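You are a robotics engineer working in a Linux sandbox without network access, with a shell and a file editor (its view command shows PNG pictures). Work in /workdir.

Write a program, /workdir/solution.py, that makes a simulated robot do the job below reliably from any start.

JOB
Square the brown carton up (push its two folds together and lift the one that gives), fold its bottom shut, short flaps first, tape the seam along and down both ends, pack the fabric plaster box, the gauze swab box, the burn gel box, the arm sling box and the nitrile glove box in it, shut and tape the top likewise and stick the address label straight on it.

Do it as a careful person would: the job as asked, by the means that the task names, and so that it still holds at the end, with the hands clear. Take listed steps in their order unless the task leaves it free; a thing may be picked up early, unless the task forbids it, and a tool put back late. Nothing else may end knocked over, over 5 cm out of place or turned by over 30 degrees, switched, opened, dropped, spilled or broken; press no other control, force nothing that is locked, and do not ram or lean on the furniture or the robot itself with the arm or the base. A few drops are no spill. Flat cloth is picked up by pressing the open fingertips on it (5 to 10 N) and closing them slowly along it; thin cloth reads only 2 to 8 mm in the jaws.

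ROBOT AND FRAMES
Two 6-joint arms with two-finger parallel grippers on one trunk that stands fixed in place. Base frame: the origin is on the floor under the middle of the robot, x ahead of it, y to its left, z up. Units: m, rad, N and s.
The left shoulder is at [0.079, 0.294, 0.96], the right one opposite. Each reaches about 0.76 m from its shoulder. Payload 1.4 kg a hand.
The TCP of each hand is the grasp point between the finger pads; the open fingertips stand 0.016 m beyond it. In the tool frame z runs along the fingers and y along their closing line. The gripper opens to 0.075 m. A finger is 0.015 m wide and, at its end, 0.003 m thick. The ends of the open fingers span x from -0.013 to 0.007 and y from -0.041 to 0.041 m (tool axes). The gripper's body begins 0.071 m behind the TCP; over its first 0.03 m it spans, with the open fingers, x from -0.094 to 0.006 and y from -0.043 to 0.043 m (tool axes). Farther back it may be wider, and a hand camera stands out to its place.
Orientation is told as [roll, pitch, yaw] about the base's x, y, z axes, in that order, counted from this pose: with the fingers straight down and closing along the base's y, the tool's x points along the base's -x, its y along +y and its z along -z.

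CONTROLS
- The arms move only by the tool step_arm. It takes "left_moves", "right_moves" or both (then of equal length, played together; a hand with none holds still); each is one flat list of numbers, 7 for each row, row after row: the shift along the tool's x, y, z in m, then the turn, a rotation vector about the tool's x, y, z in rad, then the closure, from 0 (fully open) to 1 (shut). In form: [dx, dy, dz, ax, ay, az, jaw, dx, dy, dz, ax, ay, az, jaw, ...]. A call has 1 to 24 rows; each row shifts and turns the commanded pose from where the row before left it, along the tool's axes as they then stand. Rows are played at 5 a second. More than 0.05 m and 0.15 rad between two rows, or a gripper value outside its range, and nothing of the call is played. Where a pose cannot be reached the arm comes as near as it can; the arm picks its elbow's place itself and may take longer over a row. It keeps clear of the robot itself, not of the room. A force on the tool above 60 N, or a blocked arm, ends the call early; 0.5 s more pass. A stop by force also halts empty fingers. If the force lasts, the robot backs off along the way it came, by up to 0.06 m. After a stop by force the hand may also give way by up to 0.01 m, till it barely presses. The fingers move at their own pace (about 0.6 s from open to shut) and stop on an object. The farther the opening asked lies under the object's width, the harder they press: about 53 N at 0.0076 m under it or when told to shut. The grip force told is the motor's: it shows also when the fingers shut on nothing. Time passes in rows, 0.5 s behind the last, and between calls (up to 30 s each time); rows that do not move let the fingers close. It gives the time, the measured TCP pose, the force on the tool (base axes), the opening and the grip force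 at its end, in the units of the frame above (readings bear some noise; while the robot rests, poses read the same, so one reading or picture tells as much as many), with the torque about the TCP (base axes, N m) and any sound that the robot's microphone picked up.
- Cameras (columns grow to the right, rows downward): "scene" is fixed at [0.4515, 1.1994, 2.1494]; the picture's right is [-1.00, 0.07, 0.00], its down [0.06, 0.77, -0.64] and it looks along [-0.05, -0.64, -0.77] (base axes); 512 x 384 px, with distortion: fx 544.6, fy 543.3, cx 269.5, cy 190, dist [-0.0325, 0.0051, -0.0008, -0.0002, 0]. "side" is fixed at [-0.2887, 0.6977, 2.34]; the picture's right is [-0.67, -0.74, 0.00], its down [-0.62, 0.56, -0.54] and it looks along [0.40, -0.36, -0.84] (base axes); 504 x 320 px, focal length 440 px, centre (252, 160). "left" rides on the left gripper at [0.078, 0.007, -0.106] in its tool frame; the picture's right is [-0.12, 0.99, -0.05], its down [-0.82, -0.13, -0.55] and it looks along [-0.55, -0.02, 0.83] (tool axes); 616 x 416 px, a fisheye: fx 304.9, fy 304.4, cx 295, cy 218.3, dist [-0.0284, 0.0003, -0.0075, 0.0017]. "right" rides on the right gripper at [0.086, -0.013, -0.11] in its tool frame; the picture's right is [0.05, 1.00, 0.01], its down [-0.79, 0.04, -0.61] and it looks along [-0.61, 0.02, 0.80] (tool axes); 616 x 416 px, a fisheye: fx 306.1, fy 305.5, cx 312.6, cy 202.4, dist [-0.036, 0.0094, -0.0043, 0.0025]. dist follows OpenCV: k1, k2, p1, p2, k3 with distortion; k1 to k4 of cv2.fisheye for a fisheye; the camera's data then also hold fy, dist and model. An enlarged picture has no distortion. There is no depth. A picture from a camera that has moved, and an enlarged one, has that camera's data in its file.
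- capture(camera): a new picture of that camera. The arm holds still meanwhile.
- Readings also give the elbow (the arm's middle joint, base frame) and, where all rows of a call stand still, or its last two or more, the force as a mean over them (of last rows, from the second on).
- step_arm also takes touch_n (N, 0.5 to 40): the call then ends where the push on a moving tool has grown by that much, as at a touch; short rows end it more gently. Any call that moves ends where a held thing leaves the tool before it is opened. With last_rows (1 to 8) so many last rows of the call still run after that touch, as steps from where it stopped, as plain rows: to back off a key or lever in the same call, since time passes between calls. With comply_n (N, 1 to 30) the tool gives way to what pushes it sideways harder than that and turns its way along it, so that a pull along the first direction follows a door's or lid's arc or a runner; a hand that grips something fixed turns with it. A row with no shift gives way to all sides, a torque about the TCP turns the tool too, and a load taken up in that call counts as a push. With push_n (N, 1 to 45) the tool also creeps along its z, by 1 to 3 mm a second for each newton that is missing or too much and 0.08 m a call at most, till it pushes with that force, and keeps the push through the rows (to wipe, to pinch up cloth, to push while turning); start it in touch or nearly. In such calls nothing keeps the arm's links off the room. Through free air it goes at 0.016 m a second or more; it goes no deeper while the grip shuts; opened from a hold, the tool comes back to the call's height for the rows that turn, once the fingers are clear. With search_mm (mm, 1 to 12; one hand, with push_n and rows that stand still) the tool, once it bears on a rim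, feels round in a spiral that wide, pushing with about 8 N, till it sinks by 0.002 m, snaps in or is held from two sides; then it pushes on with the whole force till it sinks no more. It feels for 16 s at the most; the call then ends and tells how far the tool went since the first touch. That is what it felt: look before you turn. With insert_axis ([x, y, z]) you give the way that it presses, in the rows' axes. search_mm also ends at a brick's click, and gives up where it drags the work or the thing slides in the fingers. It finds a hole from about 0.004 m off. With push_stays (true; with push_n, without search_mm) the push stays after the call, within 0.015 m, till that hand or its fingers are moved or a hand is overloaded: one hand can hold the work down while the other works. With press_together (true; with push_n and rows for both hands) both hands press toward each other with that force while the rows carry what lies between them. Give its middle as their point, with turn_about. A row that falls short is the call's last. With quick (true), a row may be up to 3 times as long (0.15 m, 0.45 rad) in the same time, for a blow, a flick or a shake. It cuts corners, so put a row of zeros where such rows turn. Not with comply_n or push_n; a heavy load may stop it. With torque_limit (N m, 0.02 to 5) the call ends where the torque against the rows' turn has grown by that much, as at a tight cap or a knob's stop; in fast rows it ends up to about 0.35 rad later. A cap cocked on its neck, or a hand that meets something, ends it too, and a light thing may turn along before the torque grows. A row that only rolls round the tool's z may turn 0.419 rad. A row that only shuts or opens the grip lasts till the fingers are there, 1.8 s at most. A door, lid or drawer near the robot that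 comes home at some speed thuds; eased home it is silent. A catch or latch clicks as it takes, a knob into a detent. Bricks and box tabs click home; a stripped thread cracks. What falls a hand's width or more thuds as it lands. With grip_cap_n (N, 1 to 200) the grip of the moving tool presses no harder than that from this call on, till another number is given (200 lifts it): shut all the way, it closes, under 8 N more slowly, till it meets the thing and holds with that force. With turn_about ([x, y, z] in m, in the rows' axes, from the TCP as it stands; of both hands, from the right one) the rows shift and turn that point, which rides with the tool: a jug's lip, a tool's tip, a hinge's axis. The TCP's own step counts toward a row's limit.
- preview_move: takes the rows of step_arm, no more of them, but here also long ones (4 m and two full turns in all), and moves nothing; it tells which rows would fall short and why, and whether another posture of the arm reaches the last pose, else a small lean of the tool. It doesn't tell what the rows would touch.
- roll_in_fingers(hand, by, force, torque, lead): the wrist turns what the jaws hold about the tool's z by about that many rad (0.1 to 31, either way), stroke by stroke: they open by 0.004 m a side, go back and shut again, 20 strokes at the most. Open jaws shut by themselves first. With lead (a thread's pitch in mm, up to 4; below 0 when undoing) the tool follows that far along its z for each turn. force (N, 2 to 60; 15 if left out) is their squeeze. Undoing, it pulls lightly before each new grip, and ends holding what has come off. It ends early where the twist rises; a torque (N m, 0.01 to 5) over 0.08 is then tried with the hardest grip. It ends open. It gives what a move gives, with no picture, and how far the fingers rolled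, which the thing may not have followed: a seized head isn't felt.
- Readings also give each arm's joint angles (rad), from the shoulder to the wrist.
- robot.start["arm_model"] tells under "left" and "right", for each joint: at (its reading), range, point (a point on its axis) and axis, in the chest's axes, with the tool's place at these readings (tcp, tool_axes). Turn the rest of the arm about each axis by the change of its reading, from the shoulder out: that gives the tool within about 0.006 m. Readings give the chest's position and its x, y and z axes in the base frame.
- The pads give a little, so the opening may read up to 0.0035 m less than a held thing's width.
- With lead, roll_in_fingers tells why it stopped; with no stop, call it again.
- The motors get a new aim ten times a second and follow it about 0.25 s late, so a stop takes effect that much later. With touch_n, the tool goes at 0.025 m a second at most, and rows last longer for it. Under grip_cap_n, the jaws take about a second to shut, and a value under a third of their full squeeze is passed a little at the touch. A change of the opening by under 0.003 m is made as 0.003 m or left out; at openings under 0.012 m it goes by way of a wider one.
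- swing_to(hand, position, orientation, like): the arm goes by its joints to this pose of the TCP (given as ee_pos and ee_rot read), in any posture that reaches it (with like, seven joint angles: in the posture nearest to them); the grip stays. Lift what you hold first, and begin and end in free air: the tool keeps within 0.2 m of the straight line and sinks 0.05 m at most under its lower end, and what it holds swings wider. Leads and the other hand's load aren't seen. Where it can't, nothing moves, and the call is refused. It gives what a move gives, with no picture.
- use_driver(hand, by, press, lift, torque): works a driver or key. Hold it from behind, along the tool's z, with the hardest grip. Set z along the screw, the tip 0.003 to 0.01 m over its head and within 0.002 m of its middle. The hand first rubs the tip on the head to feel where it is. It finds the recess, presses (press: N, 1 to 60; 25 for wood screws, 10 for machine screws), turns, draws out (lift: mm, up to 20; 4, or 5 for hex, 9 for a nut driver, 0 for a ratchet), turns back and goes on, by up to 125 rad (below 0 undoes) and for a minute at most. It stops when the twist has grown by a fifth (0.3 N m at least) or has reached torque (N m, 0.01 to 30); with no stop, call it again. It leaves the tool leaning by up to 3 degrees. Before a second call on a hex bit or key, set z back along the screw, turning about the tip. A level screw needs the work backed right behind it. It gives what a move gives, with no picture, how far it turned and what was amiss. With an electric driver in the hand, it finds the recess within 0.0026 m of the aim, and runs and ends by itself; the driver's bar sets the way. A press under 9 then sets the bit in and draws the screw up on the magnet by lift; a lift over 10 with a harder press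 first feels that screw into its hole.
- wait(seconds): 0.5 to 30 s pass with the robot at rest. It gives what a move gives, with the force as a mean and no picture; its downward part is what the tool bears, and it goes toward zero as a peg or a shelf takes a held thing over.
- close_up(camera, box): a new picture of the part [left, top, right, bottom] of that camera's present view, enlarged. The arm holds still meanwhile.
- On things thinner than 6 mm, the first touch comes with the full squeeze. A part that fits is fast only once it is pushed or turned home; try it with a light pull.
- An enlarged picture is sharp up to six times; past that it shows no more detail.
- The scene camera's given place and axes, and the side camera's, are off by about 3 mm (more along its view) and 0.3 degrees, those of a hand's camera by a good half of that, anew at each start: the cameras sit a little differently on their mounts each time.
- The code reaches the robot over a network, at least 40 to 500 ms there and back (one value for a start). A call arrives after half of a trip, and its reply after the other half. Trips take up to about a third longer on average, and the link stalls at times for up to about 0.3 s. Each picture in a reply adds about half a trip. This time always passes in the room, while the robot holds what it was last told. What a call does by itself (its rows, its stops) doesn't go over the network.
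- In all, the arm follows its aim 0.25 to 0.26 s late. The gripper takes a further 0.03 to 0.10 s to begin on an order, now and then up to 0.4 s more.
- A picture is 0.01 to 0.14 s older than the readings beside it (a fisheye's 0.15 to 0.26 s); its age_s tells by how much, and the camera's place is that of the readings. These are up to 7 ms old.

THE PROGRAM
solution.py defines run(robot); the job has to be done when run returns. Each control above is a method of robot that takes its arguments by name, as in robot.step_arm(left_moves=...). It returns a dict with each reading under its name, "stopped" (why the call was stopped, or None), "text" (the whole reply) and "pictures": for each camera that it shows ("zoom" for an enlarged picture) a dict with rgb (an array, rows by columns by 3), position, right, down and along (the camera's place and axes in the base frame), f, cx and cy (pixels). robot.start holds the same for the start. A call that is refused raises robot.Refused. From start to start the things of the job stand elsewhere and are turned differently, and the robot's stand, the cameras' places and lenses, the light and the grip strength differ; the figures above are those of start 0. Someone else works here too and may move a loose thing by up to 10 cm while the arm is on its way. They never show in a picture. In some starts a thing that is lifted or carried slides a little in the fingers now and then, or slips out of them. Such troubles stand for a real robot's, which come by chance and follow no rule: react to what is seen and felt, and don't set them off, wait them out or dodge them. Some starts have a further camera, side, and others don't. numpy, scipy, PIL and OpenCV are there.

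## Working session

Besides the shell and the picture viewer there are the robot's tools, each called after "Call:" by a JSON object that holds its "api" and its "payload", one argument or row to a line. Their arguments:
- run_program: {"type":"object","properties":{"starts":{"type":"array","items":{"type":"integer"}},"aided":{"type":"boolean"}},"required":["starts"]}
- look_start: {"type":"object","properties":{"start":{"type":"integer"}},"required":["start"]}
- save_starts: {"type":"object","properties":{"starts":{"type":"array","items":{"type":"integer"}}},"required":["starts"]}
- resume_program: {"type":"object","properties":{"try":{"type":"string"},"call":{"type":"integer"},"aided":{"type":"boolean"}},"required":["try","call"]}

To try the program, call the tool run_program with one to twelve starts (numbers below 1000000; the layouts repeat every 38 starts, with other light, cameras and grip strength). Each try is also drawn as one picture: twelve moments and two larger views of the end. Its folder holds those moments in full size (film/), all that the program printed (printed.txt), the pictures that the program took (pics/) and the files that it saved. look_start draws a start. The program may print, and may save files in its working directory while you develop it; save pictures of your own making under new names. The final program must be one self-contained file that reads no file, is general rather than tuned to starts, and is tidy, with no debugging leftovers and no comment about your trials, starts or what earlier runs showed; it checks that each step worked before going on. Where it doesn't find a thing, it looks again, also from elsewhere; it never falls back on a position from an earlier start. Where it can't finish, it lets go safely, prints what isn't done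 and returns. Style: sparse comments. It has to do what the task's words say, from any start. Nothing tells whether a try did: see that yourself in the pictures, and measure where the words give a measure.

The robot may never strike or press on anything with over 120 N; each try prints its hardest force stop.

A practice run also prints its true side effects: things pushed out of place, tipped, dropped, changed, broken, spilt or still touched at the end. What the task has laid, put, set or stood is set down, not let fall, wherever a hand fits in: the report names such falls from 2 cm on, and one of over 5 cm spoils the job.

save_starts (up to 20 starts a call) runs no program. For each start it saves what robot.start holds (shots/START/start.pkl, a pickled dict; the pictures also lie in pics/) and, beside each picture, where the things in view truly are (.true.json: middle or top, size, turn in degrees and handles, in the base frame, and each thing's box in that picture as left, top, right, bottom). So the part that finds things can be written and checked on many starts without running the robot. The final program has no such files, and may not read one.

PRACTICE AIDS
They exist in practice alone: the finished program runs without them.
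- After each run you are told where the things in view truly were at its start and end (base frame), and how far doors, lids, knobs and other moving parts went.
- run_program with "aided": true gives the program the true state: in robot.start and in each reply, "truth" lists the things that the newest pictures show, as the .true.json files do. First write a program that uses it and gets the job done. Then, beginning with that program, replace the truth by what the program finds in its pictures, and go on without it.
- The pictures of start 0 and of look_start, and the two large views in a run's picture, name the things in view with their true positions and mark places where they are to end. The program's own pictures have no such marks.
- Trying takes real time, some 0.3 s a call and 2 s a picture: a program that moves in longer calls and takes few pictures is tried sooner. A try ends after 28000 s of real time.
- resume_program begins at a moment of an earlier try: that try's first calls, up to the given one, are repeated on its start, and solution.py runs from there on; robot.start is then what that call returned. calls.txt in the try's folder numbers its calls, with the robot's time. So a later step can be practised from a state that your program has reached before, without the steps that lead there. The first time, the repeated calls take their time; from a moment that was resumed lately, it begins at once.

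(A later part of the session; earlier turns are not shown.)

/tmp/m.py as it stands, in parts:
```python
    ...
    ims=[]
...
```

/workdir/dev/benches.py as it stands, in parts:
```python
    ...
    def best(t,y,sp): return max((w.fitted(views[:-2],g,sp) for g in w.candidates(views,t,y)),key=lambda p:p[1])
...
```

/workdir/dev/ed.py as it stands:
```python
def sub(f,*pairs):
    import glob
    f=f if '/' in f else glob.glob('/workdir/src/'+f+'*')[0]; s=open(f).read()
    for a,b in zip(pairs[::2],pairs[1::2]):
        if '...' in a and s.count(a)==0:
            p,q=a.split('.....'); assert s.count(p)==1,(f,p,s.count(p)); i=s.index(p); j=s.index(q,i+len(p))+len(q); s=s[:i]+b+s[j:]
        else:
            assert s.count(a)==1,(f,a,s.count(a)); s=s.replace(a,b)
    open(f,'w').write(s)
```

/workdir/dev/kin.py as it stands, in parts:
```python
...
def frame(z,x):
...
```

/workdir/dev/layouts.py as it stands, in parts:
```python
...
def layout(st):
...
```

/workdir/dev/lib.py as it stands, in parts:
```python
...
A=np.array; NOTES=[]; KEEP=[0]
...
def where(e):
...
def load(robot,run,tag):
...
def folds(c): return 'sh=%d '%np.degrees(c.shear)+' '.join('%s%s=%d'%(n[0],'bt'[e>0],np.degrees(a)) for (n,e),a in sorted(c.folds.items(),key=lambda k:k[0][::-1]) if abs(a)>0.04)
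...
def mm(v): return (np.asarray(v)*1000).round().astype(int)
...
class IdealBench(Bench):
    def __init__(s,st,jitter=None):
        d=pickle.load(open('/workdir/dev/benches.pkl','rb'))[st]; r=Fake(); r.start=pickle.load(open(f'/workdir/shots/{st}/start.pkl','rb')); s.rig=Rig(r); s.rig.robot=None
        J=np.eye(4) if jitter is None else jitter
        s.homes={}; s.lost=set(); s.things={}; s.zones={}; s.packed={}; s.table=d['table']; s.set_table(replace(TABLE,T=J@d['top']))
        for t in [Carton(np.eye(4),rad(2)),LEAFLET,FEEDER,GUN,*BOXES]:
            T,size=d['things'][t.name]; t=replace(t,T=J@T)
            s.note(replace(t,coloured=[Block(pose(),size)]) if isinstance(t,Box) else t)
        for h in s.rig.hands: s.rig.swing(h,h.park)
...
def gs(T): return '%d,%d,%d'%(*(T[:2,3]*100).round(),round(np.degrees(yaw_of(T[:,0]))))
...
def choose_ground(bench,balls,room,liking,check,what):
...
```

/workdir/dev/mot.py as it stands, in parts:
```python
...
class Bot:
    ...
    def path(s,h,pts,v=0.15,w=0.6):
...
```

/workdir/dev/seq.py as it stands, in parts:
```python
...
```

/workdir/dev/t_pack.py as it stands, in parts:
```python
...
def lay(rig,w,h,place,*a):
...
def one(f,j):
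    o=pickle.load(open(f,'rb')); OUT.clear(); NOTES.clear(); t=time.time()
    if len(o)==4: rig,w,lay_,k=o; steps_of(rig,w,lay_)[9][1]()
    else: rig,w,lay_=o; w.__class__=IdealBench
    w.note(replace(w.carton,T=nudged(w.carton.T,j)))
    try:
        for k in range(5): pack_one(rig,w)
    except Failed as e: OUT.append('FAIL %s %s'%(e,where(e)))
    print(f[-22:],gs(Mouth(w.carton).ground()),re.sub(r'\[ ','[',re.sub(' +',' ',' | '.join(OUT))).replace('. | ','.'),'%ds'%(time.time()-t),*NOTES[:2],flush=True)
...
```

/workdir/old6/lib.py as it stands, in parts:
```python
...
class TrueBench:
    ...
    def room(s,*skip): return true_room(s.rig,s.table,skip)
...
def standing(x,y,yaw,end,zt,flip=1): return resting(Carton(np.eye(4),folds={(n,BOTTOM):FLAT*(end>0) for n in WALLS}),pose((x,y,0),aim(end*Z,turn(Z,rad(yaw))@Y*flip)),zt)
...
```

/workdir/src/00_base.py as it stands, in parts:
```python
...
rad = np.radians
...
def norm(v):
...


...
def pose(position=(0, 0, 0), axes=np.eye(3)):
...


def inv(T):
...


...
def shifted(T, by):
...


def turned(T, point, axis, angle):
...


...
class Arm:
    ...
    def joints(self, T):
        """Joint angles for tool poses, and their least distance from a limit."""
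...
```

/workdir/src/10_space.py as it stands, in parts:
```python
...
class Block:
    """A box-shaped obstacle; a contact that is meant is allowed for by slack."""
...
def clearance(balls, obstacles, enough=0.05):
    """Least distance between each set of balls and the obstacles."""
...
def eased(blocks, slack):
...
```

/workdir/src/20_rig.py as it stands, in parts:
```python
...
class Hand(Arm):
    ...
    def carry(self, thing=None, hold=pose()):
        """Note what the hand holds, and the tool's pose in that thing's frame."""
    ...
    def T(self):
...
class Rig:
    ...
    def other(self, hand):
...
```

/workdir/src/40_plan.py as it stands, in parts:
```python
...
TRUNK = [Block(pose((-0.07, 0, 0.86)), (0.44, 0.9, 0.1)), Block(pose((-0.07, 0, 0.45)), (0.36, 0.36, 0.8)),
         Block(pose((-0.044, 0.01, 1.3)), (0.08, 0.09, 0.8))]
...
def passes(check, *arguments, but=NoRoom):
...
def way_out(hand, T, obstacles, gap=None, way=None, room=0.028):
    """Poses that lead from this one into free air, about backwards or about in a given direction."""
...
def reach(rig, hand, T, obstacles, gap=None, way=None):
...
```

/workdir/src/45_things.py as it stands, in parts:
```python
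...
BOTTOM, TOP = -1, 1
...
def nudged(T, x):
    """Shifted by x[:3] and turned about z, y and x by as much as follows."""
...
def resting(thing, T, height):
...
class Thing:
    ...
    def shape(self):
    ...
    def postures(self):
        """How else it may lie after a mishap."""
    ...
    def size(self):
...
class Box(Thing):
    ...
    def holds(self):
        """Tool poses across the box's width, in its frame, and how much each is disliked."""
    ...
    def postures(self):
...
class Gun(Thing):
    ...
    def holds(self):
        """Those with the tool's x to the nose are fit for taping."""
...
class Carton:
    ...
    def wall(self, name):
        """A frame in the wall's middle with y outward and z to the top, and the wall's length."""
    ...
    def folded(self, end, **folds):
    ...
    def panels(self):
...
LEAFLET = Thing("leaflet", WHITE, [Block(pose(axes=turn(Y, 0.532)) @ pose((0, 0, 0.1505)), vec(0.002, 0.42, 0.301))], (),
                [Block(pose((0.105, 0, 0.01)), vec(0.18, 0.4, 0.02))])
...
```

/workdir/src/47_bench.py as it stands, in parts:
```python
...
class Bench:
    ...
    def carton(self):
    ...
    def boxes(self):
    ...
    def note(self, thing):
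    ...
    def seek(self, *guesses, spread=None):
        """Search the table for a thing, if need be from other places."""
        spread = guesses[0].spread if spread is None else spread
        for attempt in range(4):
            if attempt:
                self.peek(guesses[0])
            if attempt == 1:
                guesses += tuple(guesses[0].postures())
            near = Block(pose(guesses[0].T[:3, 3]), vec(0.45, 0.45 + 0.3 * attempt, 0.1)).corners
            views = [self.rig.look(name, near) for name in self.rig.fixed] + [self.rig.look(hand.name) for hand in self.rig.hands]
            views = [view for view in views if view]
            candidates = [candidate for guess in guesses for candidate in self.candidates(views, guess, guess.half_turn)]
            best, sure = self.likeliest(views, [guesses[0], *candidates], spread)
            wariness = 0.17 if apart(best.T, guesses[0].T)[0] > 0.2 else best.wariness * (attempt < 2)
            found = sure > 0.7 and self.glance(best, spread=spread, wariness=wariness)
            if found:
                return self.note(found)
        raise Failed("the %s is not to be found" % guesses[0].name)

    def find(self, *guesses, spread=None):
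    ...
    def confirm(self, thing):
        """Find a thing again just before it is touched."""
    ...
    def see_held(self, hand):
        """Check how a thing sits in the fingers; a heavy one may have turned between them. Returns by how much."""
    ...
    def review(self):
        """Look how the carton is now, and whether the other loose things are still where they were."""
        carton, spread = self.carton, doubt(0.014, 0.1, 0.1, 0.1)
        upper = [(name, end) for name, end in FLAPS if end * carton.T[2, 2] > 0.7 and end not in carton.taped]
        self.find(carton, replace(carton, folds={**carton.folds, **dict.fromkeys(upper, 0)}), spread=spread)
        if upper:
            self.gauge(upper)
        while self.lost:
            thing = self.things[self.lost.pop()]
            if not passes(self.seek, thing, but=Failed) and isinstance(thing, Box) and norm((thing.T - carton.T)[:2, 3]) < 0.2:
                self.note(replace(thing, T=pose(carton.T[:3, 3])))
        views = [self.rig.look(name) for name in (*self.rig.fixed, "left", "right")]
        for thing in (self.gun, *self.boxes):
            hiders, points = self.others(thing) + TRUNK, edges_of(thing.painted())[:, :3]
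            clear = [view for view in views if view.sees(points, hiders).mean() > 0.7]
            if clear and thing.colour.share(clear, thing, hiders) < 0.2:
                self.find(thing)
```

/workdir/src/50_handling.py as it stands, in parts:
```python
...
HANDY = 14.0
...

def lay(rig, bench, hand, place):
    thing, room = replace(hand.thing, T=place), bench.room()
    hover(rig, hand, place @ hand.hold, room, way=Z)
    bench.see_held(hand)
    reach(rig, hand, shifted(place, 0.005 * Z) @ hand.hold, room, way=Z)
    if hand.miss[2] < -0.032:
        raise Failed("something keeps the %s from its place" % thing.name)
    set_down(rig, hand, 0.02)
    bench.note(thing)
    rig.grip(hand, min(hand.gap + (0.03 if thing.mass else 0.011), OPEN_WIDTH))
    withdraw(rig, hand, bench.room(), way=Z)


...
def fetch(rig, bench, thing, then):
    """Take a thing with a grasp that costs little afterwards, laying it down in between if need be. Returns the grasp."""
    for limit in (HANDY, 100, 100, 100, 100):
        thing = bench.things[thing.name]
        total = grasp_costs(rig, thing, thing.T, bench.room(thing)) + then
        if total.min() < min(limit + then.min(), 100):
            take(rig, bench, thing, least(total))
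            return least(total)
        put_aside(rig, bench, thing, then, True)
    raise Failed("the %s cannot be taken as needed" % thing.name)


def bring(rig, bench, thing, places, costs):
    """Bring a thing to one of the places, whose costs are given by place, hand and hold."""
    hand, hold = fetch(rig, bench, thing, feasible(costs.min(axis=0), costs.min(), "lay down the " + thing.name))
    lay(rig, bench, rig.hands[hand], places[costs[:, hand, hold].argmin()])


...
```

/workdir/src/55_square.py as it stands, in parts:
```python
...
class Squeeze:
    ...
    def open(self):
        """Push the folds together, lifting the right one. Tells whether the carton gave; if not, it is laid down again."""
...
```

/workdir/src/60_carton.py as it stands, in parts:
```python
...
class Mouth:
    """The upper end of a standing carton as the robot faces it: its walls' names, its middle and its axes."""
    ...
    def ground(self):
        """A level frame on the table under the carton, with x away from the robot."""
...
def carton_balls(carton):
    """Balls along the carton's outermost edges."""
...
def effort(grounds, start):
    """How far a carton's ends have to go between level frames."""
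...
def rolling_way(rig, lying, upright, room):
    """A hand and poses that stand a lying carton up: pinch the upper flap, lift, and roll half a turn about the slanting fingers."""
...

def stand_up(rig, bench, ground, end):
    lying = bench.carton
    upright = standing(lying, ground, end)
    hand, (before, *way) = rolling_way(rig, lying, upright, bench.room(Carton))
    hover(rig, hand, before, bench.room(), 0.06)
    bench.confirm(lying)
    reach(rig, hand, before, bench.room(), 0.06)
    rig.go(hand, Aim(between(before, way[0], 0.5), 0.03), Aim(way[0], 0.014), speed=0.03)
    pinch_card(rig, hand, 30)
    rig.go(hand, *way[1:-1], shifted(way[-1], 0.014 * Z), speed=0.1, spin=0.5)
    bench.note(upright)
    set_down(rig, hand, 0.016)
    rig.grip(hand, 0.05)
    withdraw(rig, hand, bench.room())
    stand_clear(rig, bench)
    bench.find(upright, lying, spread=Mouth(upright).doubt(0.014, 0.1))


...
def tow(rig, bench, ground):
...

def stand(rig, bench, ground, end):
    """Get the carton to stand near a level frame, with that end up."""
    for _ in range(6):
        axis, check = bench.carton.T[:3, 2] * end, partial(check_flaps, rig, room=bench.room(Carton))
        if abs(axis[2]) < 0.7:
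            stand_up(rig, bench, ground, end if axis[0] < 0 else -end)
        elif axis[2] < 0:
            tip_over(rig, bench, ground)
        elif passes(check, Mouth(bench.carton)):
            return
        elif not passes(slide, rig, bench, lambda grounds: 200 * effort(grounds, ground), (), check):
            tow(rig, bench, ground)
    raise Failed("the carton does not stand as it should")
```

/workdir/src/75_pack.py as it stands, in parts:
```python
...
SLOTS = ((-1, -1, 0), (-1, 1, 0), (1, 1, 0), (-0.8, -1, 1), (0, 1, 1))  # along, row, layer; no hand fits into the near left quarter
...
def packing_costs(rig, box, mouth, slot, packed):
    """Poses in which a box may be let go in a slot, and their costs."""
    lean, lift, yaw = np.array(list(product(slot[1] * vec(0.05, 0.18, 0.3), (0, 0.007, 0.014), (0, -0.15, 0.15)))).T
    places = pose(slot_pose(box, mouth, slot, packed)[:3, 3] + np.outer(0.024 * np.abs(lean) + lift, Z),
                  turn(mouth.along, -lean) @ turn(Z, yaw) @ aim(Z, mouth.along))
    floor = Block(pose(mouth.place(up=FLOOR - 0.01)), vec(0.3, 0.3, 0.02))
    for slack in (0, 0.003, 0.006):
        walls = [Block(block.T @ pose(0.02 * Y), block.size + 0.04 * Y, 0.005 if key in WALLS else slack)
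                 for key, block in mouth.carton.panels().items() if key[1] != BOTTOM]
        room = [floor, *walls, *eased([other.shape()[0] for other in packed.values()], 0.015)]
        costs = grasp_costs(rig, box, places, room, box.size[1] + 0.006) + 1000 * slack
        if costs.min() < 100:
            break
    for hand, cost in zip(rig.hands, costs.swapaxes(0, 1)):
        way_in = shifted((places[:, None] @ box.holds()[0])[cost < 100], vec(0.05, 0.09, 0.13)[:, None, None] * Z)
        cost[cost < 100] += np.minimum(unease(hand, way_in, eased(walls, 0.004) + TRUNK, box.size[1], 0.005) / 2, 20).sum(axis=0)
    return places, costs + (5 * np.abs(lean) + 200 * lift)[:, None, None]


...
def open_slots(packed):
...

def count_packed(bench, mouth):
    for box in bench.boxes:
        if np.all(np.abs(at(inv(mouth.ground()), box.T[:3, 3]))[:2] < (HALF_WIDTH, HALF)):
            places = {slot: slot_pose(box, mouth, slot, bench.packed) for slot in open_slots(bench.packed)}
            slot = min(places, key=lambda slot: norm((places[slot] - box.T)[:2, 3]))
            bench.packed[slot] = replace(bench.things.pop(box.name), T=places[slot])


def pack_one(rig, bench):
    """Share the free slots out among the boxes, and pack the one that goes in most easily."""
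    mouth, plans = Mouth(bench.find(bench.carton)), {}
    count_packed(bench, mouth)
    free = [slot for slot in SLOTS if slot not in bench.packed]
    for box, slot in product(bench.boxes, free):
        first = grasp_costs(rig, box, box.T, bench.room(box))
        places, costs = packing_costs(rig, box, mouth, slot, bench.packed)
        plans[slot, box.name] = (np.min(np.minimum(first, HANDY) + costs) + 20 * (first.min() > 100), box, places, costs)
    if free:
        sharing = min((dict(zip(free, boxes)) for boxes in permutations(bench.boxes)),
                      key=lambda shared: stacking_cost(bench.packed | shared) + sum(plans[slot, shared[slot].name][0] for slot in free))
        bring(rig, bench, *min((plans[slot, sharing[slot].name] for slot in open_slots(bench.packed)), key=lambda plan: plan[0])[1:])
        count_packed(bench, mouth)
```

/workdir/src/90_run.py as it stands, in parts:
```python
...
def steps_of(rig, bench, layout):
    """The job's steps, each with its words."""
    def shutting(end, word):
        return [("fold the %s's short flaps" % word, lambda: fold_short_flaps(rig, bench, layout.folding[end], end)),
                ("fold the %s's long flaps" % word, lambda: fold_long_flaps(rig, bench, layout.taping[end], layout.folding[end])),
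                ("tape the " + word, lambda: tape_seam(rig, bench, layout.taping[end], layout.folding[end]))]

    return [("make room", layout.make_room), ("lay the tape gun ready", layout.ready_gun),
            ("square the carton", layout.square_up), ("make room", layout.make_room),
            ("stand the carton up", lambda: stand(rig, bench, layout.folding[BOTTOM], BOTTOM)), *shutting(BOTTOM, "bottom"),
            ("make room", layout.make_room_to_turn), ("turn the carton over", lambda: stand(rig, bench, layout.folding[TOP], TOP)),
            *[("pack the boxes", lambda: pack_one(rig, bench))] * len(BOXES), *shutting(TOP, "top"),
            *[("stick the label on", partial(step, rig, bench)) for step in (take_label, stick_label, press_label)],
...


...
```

```bash
cd /workdir; cat > dev/t3.py <<'EOF'
from lib import *
rig,w,lay_,k=pickle.load(open('/tmp/up19.pkl','rb')); c=w.carton
p=c.wall('front')[0][:3,3]; c=replace(c,T=shifted(turned(c.T,p,Z,rad(-8)),A([.003,-.004,0]))); w.note(c)
pickle.dump((rig,w,lay_,4),open('/tmp/up19b.pkl','wb'))
g=lay_.folding[-1]; room=w.room(Carton); print(gs(g))
for name,rm in (('all',room),('noleaf',w.room(Carton,LEAFLET)),('table',room[:1])):
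    for end in (-1,1):
        t=time.time(); print(name,end,passes(rolling_way,rig,c,standing(c,g,end),rm),'%.1fs'%(time.time()-t))
for j in ((0,0,0,.05),(0,0,0,.1),(0,.03,0,0),(0,.06,0,0),(.02,0,0,0),(-.02,0,0,0)):
    d=replace(c,T=nudged(c.T,j)); print('tube',j,passes(rolling_way,rig,d,standing(d,g,-1),room))
for j in ((0,0,0,-.3),(0,0,0,.3),(0,.05,0,0),(0,.1,0,0),(-.02,0,0,0)):
    print('ground',j,passes(rolling_way,rig,c,standing(c,nudged(g,j),-1),room))
EOF
dev/py t3.py; python3 /tmp/m.py 160_start565 742 830 view/m565.png; python3 dev/seq.py 160_start565 700 900
```

```text
35,-16,25
all -1 True 0.5s
all 1 False 0.1s
noleaf -1 True 0.5s
noleaf 1 False 0.1s
table -1 True 0.4s
table 1 False 0.1s
tube (0, 0, 0, 0.05) True
tube (0, 0, 0, 0.1) True
tube (0, 0.03, 0, 0) True
tube (0, 0.06, 0, 0) True
tube (0.02, 0, 0, 0) True
tube (-0.02, 0, 0, 0) True
ground (0, 0, 0, -0.3) False
ground (0, 0, 0, 0.3) True
ground (0, 0.05, 0, 0) True
ground (0, 0.1, 0, 0) False
ground (-0.02, 0, 0, 0) False
s6 z3@760 s13 z2@777 s15 z1@794 s6 z1@801 s2 z1@804 s10 z4@816 C2[764] z4@822 C4[770] z2@830 s3 z2@835 s15 z1@852 s6 z1@859 s2 z1@862 s7 z1@871 SW[815] s1 z1@874 s7 z4@882 C2[829] z4@888 C4[835] z3@896 C2[842] s4 C1[848] z2@906 C2[851] s4 C1[857] z2@915 C2[860] s4 C1[866] z2@924 C2[869] s6 z4@934 C4[881] z3@942 C2[888] s4 C1[894] z2@952 C2[897] s2
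```

View /workdir/view/m565.png

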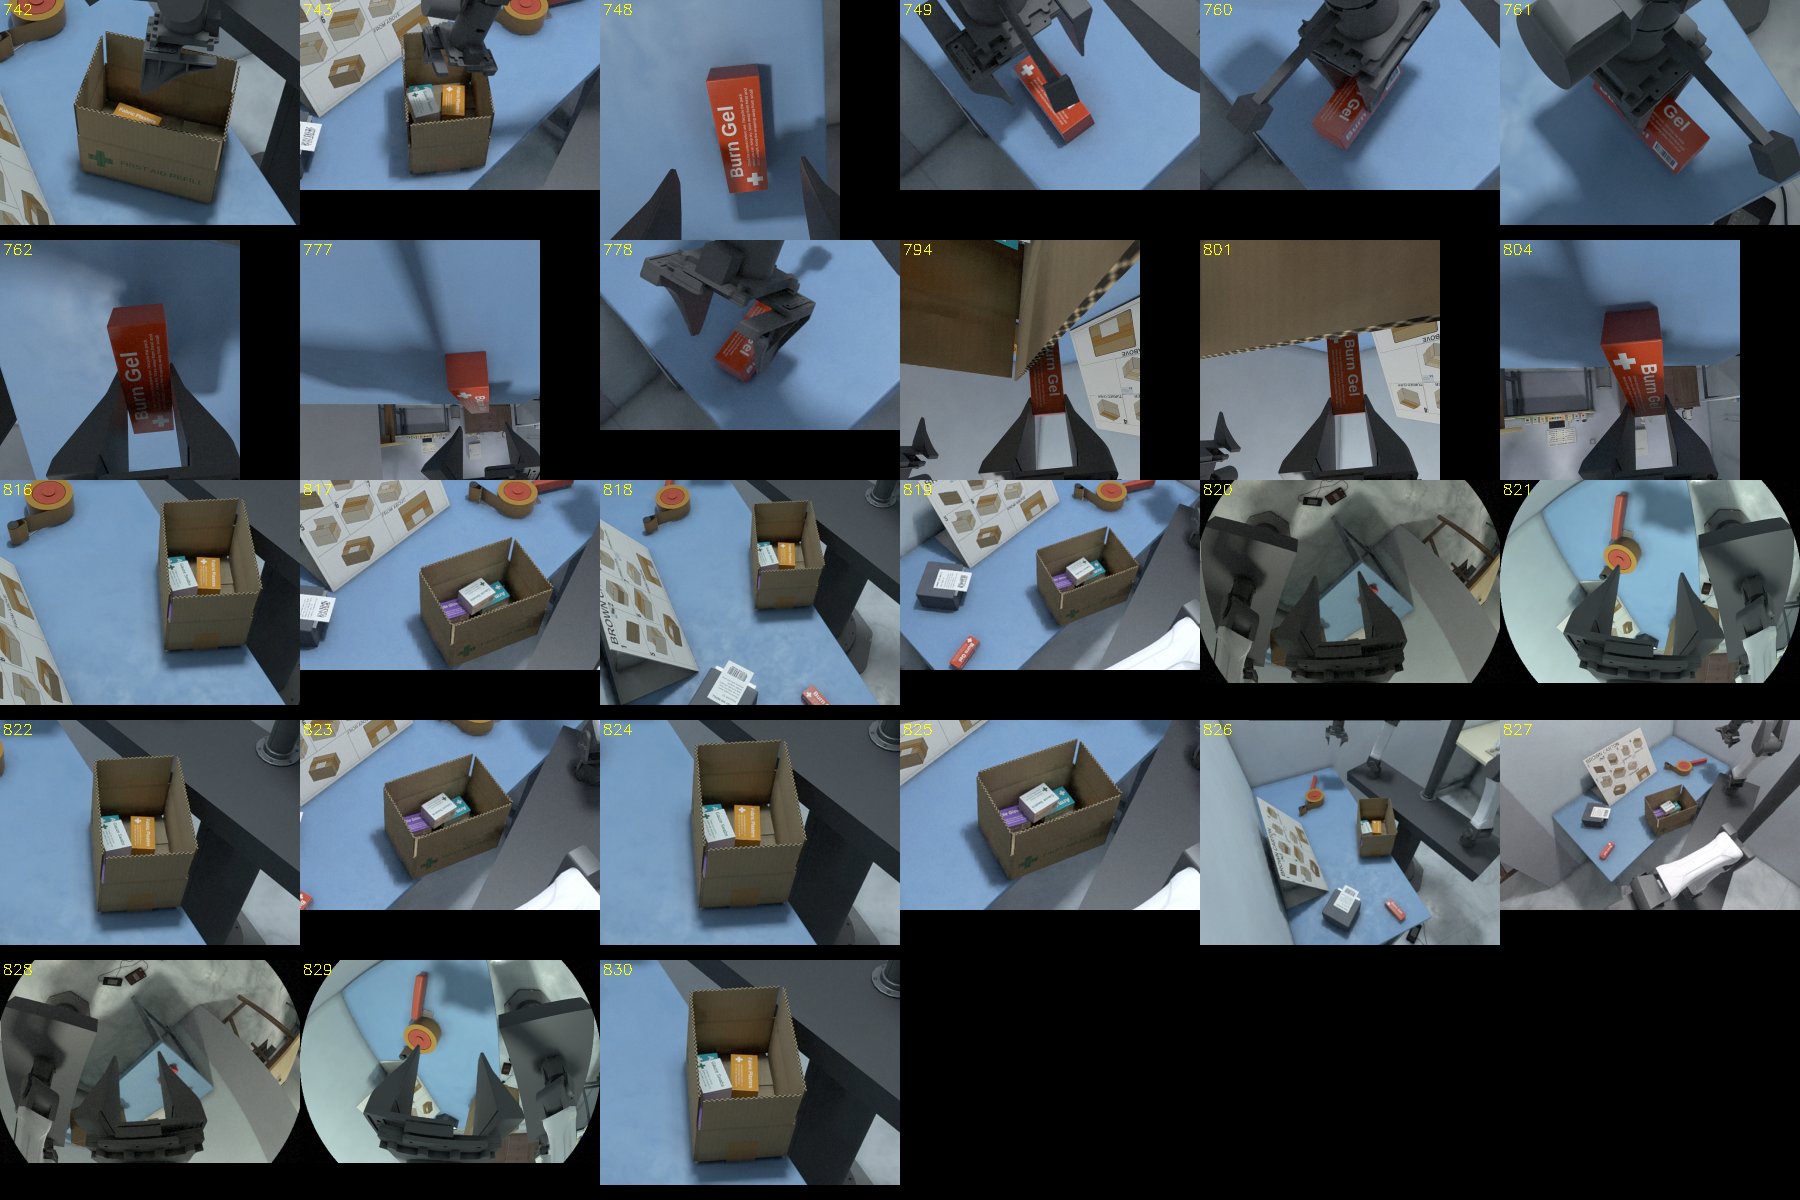

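```bash
cd /workdir; cat > dev/t4.py <<'EOF'
from lib import *
rig,w,lay_=pickle.load(open('/tmp/last33.pkl','rb')); m=Mouth(w.carton); R=np.c_[m.along,m.out,Z]; box=w.boxes[0]
print(folds(w.carton), gs(m.ground()))
for n in (794,801,852,859):
    d=json.load(open(f'/workdir/runs/160_start565/pics/{n}_zoom.json')); print(n,mm((A(d['position'])-m.middle)@R),A(d['along'])@R,A(d['right'])@R)
places,costs=packing_costs(rig,box,m,SLOTS[3],w.packed); best=costs.min(0)
walls=[b for key,b in m.carton.panels().items() if key[1]!=BOTTOM]
h=rig.left
for ho in np.where(best[0]<100)[0]:
  hold=box.holds()[0][ho]; h.carry(box,hold); h.gap=box.size[1]
  for pl in np.argsort(costs[:,0,ho])[:3]:
    way=A(way_out(h,places[pl]@hold,w.room()+TRUNK,None,Z)); cam=way@h.mount
    print(ho//48,(0,.14,.28,-.22)[ho%48//12],'%.2f'%((ho%12-8)*.15),pl,'c%.1f'%costs[pl,0,ho],'cam',mm((cam[0,:3,3]-m.middle)@R),mm((cam[-1,:3,3]-m.middle)@R),cam[-1,:3,0]@R,*mm(h.clearance(h.joints(way)[0],walls)))
EOF
dev/py t4.py; grep -n "def tool_balls" -B22 -A8 src/10_space.py
```

```text
sh=87 bb=90 fb=90 lb=90 rb=90 bt=2 42,-6,34
794 [ 79  -3 106] [-0.991 -0.133 -0.024] [-0.129  0.986 -0.107]
801 [71  0 94] [-0.989 -0.13   0.072] [-0.135  0.988 -0.077]
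852 [124  -1 121] [-0.317 -0.933 -0.174] [-0.947  0.321  0.002]
859 [ 69 -28 114] [-0.35  -0.936  0.029] [-0.916  0.348  0.198]
1 0.14 -1.05 7 c10.7 cam [ 76   3 -53] [ 59   6 103] [-0.198  0.974  0.112] -4 6 8 8 8 8 8 8 7 7 8 13 21 29
1 0.14 -1.05 16 c11.4 cam [ 76   1 -53] [ 56  -1 103] [-0.198  0.98  -0.015] -4 6 8 8 8 8 8 8 7 7 9 14 23 31
1 0.14 -1.05 25 c12.5 cam [ 76  -1 -54] [ 56   3 102] [-0.198  0.971 -0.132] -4 6 8 8 8 8 8 7 7 7 9 15 24 31
1 0.14 -0.90 25 c12.5 cam [ 77   6 -34] [ 67  10 110] [-0.221  0.965 -0.14 ] -4 6 8 8 7 7 7 7 7 9 12 20 30
1 0.14 -0.90 1 c26.8 cam [ 77   4 -46] [ 71  10 122] [-0.221  0.97   0.103] -5 6 7 7 8 8 7 7 7 7 7 11 18 25 35
1 0.14 -0.90 10 c27.3 cam [ 77   5 -47] [ 70  15 121] [-0.221  0.975 -0.024] -4 6 8 8 8 8 7 7 7 7 7 11 18 27 37
1 0.14 -0.75 1 c5.3 cam [ 76   5 -26] [ 79   4 130] [-0.242  0.966  0.09 ] -2 5 7 8 9 9 9 9 9 11 14 19 26 32
1 0.14 -0.75 10 c5.7 cam [ 76   9 -27] [ 77   5 129] [-0.242  0.97  -0.036] -2 5 6 8 8 9 9 9 9 11 15 20 26 33
1 0.14 -0.75 19 c6.0 cam [ 76  11 -29] [ 80  10 115] [-0.242  0.958 -0.152] -2 2 6 8 8 9 9 9 9 11 15 21 30
1 0.14 -0.60 2 c4.3 cam [ 75 -30  -4] [ 86 -20 116] [0.033 0.997 0.073] 2 2 2 5 8 10 11 12 16 19 29
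1 0.14 -0.60 0 c4.5 cam [ 74 -12  -5] [ 84  -8 115] [-0.116  0.991  0.073] 1 1 2 6 10 10 10 11 15 19 29
1 0.14 -0.60 9 c5.0 cam [74 -6 -4] [ 86  -9 116] [-0.116  0.992 -0.056] 2 2 2 6 10 10 11 13 17 21 29
1 0.28 -1.05 7 c6.1 cam [ 63   1 -53] [ 55   1 103] [-0.198  0.974  0.112] 5 13 13 13 13 13 13 13 13 14 14 18 24 31
1 0.28 -1.05 26 c6.4 cam [ 67 -34 -43] [ 61 -20 101] [ 0.097  0.986 -0.137] 4 11 11 13 13 13 13 13 13 12 15 21 29
1 0.28 -1.05 15 c6.4 cam [ 66 -17 -50] [ 57  -3 106] [-0.051  0.999 -0.018] 6 10 12 12 12 12 13 13 13 13 13 18 26 33
1 0.28 -0.90 10 c2.2 cam [ 65   3 -47] [ 63  10 109] [-0.221  0.975 -0.024] 8 12 12 14 14 14 14 14 13 13 13 17 23 31
1 0.28 -0.90 9 c2.5 cam [ 68 -13 -44] [ 67 -11 112] [-0.074  0.997 -0.028] 6 10 12 12 12 12 12 12 13 13 13 17 24 31
1 0.28 -0.90 1 c2.6 cam [ 65   2 -46] [ 63   9 110] [-0.221  0.97   0.103] 8 11 14 14 14 14 14 14 13 13 13 16 21 28
1 0.28 -0.75 0 c3.2 cam [ 66 -13 -25] [ 73   0 119] [-0.096  0.991  0.089] 5 6 6 10 12 14 14 14 14 16 20 25 29
1 0.28 -0.75 9 c3.8 cam [ 66  -9 -24] [ 72  -7 120] [-0.096  0.995 -0.04 ] 5 7 7 11 11 13 13 14 15 17 20 25 29
1 0.28 -0.75 11 c4.3 cam [ 67 -25 -21] [ 75 -19 123] [ 0.052  0.998 -0.041] 4 6 9 11 13 13 13 13 15 18 23 28 32
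69-
70-
71-def placed(T, balls):
72-    centres = balls[:, :3] @ T[..., :3, :3].mT + T[..., None, :3, 3]
73-    return np.concatenate([centres, np.broadcast_to(balls[:, 3:], centres.shape[:-1] + (1,))], axis=-1)
74-
75-
76-# z, thickness and the x of the back edge
77-SECTIONS = ((0.0145, 0.003, -0.008), (0.009, 0.004, -0.014), (0.003, 0.005, -0.019), (-0.004, 0.007, -0.025),
78-            (-0.012, 0.011, -0.032), (-0.022, 0.015, -0.039), (-0.033, 0.019, -0.05), (-0.046, 0.023, -0.072),
79-            (-0.06, 0.026, -0.098))
80-FINGER = np.vstack([string((back + t / 2, t / 2, z), (0.007 - t / 2, t / 2, z), t / 2, 4) for z, t, back in SECTIONS])
81-PALM = np.vstack([string((-0.088, y, -0.083), (-0.005, y, -0.083), 0.015, 5) for y in (-0.033, 0, 0.033)]
82-                 + [string((-0.044, 0, -0.11), (-0.044, 0, -0.18), 0.036, 3),
83-                    string((0.005, 0, -0.128), (0.065, 0, -0.122), 0.011, 8), [(0.087, 0, -0.118, 0.026)]])
84-LIMBS = (string((0, 0, 0.09), (0, 0, UPPER), 0.05, 4),
85-         np.vstack([string((-0.057, -0.028, 0.018), (-0.057, 0.028, 0.018), 0.058, 2),
86-                    np.linspace((-0.06, 0, 0.09, 0.041), (-0.06, 0, 0.246, 0.051), 5)]),
87-         np.vstack([string((-0.04, 0, WRIST), (-0.075, 0, WRIST), 0.036, 2), [(-0.055, 0, 0.03, 0.036)]]))
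88-OWN_ARM = Cluster(string((0, 0, 0), (0, 0, UPPER), 0.05, 7))
89-
90-
91:def tool_balls(gap):
92-    finger = FINGER + (0, gap / 2, 0, 0)
93-    return np.vstack([finger, finger * (1, -1, 1, 1), PALM])
94-
95-
96-def clearance(balls, obstacles, enough=0.05):
97-    """Least distance between each set of balls and the obstacles."""
98-    least = np.full(len(balls), enough)
99-    leaders = np.arange(balls.shape[1]) // 6 * 6
```

```bash
cd /workdir; cat > /tmp/e2.py <<'EOF'
import sys; sys.path.insert(0,'/workdir/dev')
from ed import sub
sub('75','''0.005) / 2, 20).sum(axis=0)''','''0.005) / 2, 25).sum(axis=0)''',
'''def pack_one(rig, bench):
    """Share the free slots out among the boxes, and pack the one that goes in most easily."""
    mouth, plans = Mouth(bench.find(bench.carton)), {}
''','''def pack_one(rig, bench, ground):
    """Share the free slots out among the boxes, and pack the one that goes in most easily."""
    count_packed(bench)
    if effort(Mouth(bench.find(bench.carton)).ground(), ground) > 0.07:
        passes(shift_to, rig, bench, ground)
    mouth, plans = Mouth(bench.carton), {}
''','''plans = Mouth(bench.carton), {}
    count_packed(bench, mouth)
''','''plans = Mouth(bench.carton), {}
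''',
'''        bring(rig, bench, *min((plans[slot, sharing[slot].name] for slot in open_slots(bench.packed)), key=lambda plan: plan[0])[1:])
        count_packed(bench, mouth)
''','''        _, box, places, costs = min((plans[slot, sharing[slot].name] for slot in open_slots(bench.packed)), key=lambda plan: plan[0])
        bring(rig, bench, box, places, costs, mouth.carton)
        count_packed(bench)
''',
'''def count_packed(bench, mouth):
''','''def count_packed(bench):
    """Boxes that lie in the carton are from now on known in its frame."""
    mouth = Mouth(bench.carton)
''','''T=places[slot])
''','''T=inv(mouth.ground()) @ places[slot])
''',
'''        room = [floor, *walls, *eased([other.shape()[0] for other in packed.values()], 0.015)]
''','''        room = [floor, *walls, *(Block(mouth.ground() @ other.T, other.size, 0.015) for other in packed.values())]
''')
sub('50','''def lay(rig, bench, hand, place):''','''def lay(rig, bench, hand, place, container=None):''',
'''    bench.see_held(hand)
    reach(rig, hand, shifted(place, 0.005''','''    bench.see_held(hand)
    if container:
        bench.confirm(container)
    reach(rig, hand, shifted(place, 0.005''',
'''def bring(rig, bench, thing, places, costs):''','''def bring(rig, bench, thing, places, costs, container=None):''',
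'''places[costs[:, hand, hold].argmin()])''','''places[costs[:, hand, hold].argmin()], container)''',
'''(HANDY, 100, 100, 100, 100)''','''(HANDY, 40, 40, 100, 100)''')
sub('47','''passes(self.seek, thing, but=Failed)''','''passes(self.seek, thing, *thing.postures(), but=Failed)''',
'''            if attempt == 1:
''','''            if attempt == 1 and not isinstance(guesses[-1], Box):
''') if 0 else None
sub('47','''            if attempt == 1:
''','''            if attempt == (0 if guesses[0].name in self.lost else 1):
''','''        while self.lost:
            thing = self.things[self.lost.pop()]
            if not passes(self.seek, thing, but=Failed) and isinstance(thing, Box) and norm((thing.T - carton.T)[:2, 3]) < 0.2:
                self.note(replace(thing, T=pose(carton.T[:3, 3])))
''','''        for thing in map(self.things.get, sorted(self.lost)):
            if not passes(self.seek, thing, but=Failed) and isinstance(thing, Box) and norm((thing.T - carton.T)[:2, 3]) < 0.2:
                self.note(replace(thing, T=pose(self.carton.T[:3, 3])))
        self.lost.clear()
''')
sub('60','''def stand_up(rig, bench, ground, end):
    lying = bench.carton
    upright = standing(lying, ground, end)
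    hand, (before, *way) = rolling_way(rig, lying, upright, bench.room(Carton))
''','''def plan_standing(rig, bench, goal, end):
    """The lying carton stood on the goal, or as near it as can be, and the way there."""
    lying, room = bench.carton, bench.room(Carton)

    def check(ground):
        return standing(lying, ground, end), *rolling_way(rig, lying, standing(lying, ground, end), room)

    try:
        return check(goal)
    except NoRoom:
        balls = carton_balls(standing(lying, pose(), end))
        return choose_ground(bench, balls, room, lambda grounds: 60 * effort(grounds, goal), check, "stand the carton up")


def stand_up(rig, bench, ground, end):
    lying = bench.carton
    upright, hand, (before, *way) = plan_standing(rig, bench, ground, end)
''','''def stand(rig, bench, ground, end):
''','''def shift_to(rig, bench, ground):
    """Move the standing carton toward a level frame, to where its flaps can be folded."""
    if not passes(slide, rig, bench, lambda grounds: 200 * effort(grounds, ground), (), partial(check_flaps, rig, room=bench.room(Carton))):
        tow(rig, bench, ground)


def stand(rig, bench, ground, end):
''','''        axis, check = bench.carton.T[:3, 2] * end, partial(check_flaps, rig, room=bench.room(Carton))
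''','''        axis = bench.carton.T[:3, 2] * end
''','''        elif passes(check, Mouth(bench.carton)):
            return
        elif not passes(slide, rig, bench, lambda grounds: 200 * effort(grounds, ground), (), check):
            tow(rig, bench, ground)
''','''        elif passes(check_flaps, rig, Mouth(bench.carton), bench.room(Carton)):
            return
        else:
            shift_to(rig, bench, ground)
''')
sub('90','''pack_one(rig, bench))]''','''pack_one(rig, bench, layout.folding[TOP]))]''')
EOF
python3 /tmp/e2.py; grep -n "packed\|\.lost" src/*.py | grep -v "^src/75" | cut -c1-200; grep -n "def check_flaps" src/*.py; sed -i 's/pack_one(rig,w)/pack_one(rig,w,lay_.folding[1])/' dev/t_pack.py
cat > dev/t3.py <<'EOF'
from lib import *
def one(j):
    rig,w,lay_,k=pickle.load(open('/tmp/up19b.pkl','rb')); c=w.carton; t=time.time()
    w.note(resting(replace(c,shear=rad(j[4])),nudged(c.T,j[:4]),w.table)); g=nudged(lay_.folding[-1],(0,0,0,j[5]))
    try: u,h,way=plan_standing(rig,w,g,-1); print(j,gs(g),'->',gs(Mouth(u).ground()),h.name,passes(check_flaps,rig,Mouth(u),w.room(Carton)),'%.0fs'%(time.time()-t),flush=True)
    except NoRoom as e: print(j,'FAIL',e,'%.0fs'%(time.time()-t),flush=True)
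from multiprocessing import Pool
with Pool(2) as p: p.map(one,[(0,0,0,0,88,-.3),(0,0,0,-.1,88,0),(-.012,0,0,-.05,83,0),(.012,-.012,0,-.05,98,0),(0,0,0,0,105,0),(0.015,0,0,-0.15,92,0)],1)
EOF
timeout 60 dev/py t3.py; python3 /tmp/m.py 160_start551 $(ls runs/160_start551/pics | grep png | tail -14 | head -1 | cut -d_ -f1) 9999 view/m551.png
```

```text
src/47_bench.py:16:        self.rig, self.things, self.walls, self.zones, self.packed = rig, {}, [], {}, {}
src/47_bench.py:17:        self.homes, self.lost, self.label, self.slack = {}, set(), None, 0.0
src/47_bench.py:163:            if attempt == (0 if guesses[0].name in self.lost else 1):
src/47_bench.py:212:        for thing in map(self.things.get, sorted(self.lost)):
src/47_bench.py:215:        self.lost.clear()
src/50_handling.py:56:        bench.lost.add(thing.name)
src/50_handling.py:217:            bench.lost.add(hand.thing.name)
src/65_flaps.py:131:def check_flaps(rig, mouth, room):
(0, 0, 0, -0.1, 88, 0) 35,-16,25 -> 35,-16,25 right True 2s
(0, 0, 0, 0, 88, -0.3) 35,-16,8 -> 35,-14,25 right True 5s
(-0.012, 0, 0, -0.05, 83, 0) 35,-16,25 -> 34,-12,30 right True 4s
(0.012, -0.012, 0, -0.05, 98, 0) 35,-16,25 -> 35,-17,25 right True 2s
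(0, 0, 0, 0, 105, 0) 35,-16,25 -> 36,-17,25 right True 1s
(0.015, 0, 0, -0.15, 92, 0) 35,-16,25 -> 35,-16,25 right True 2s
```

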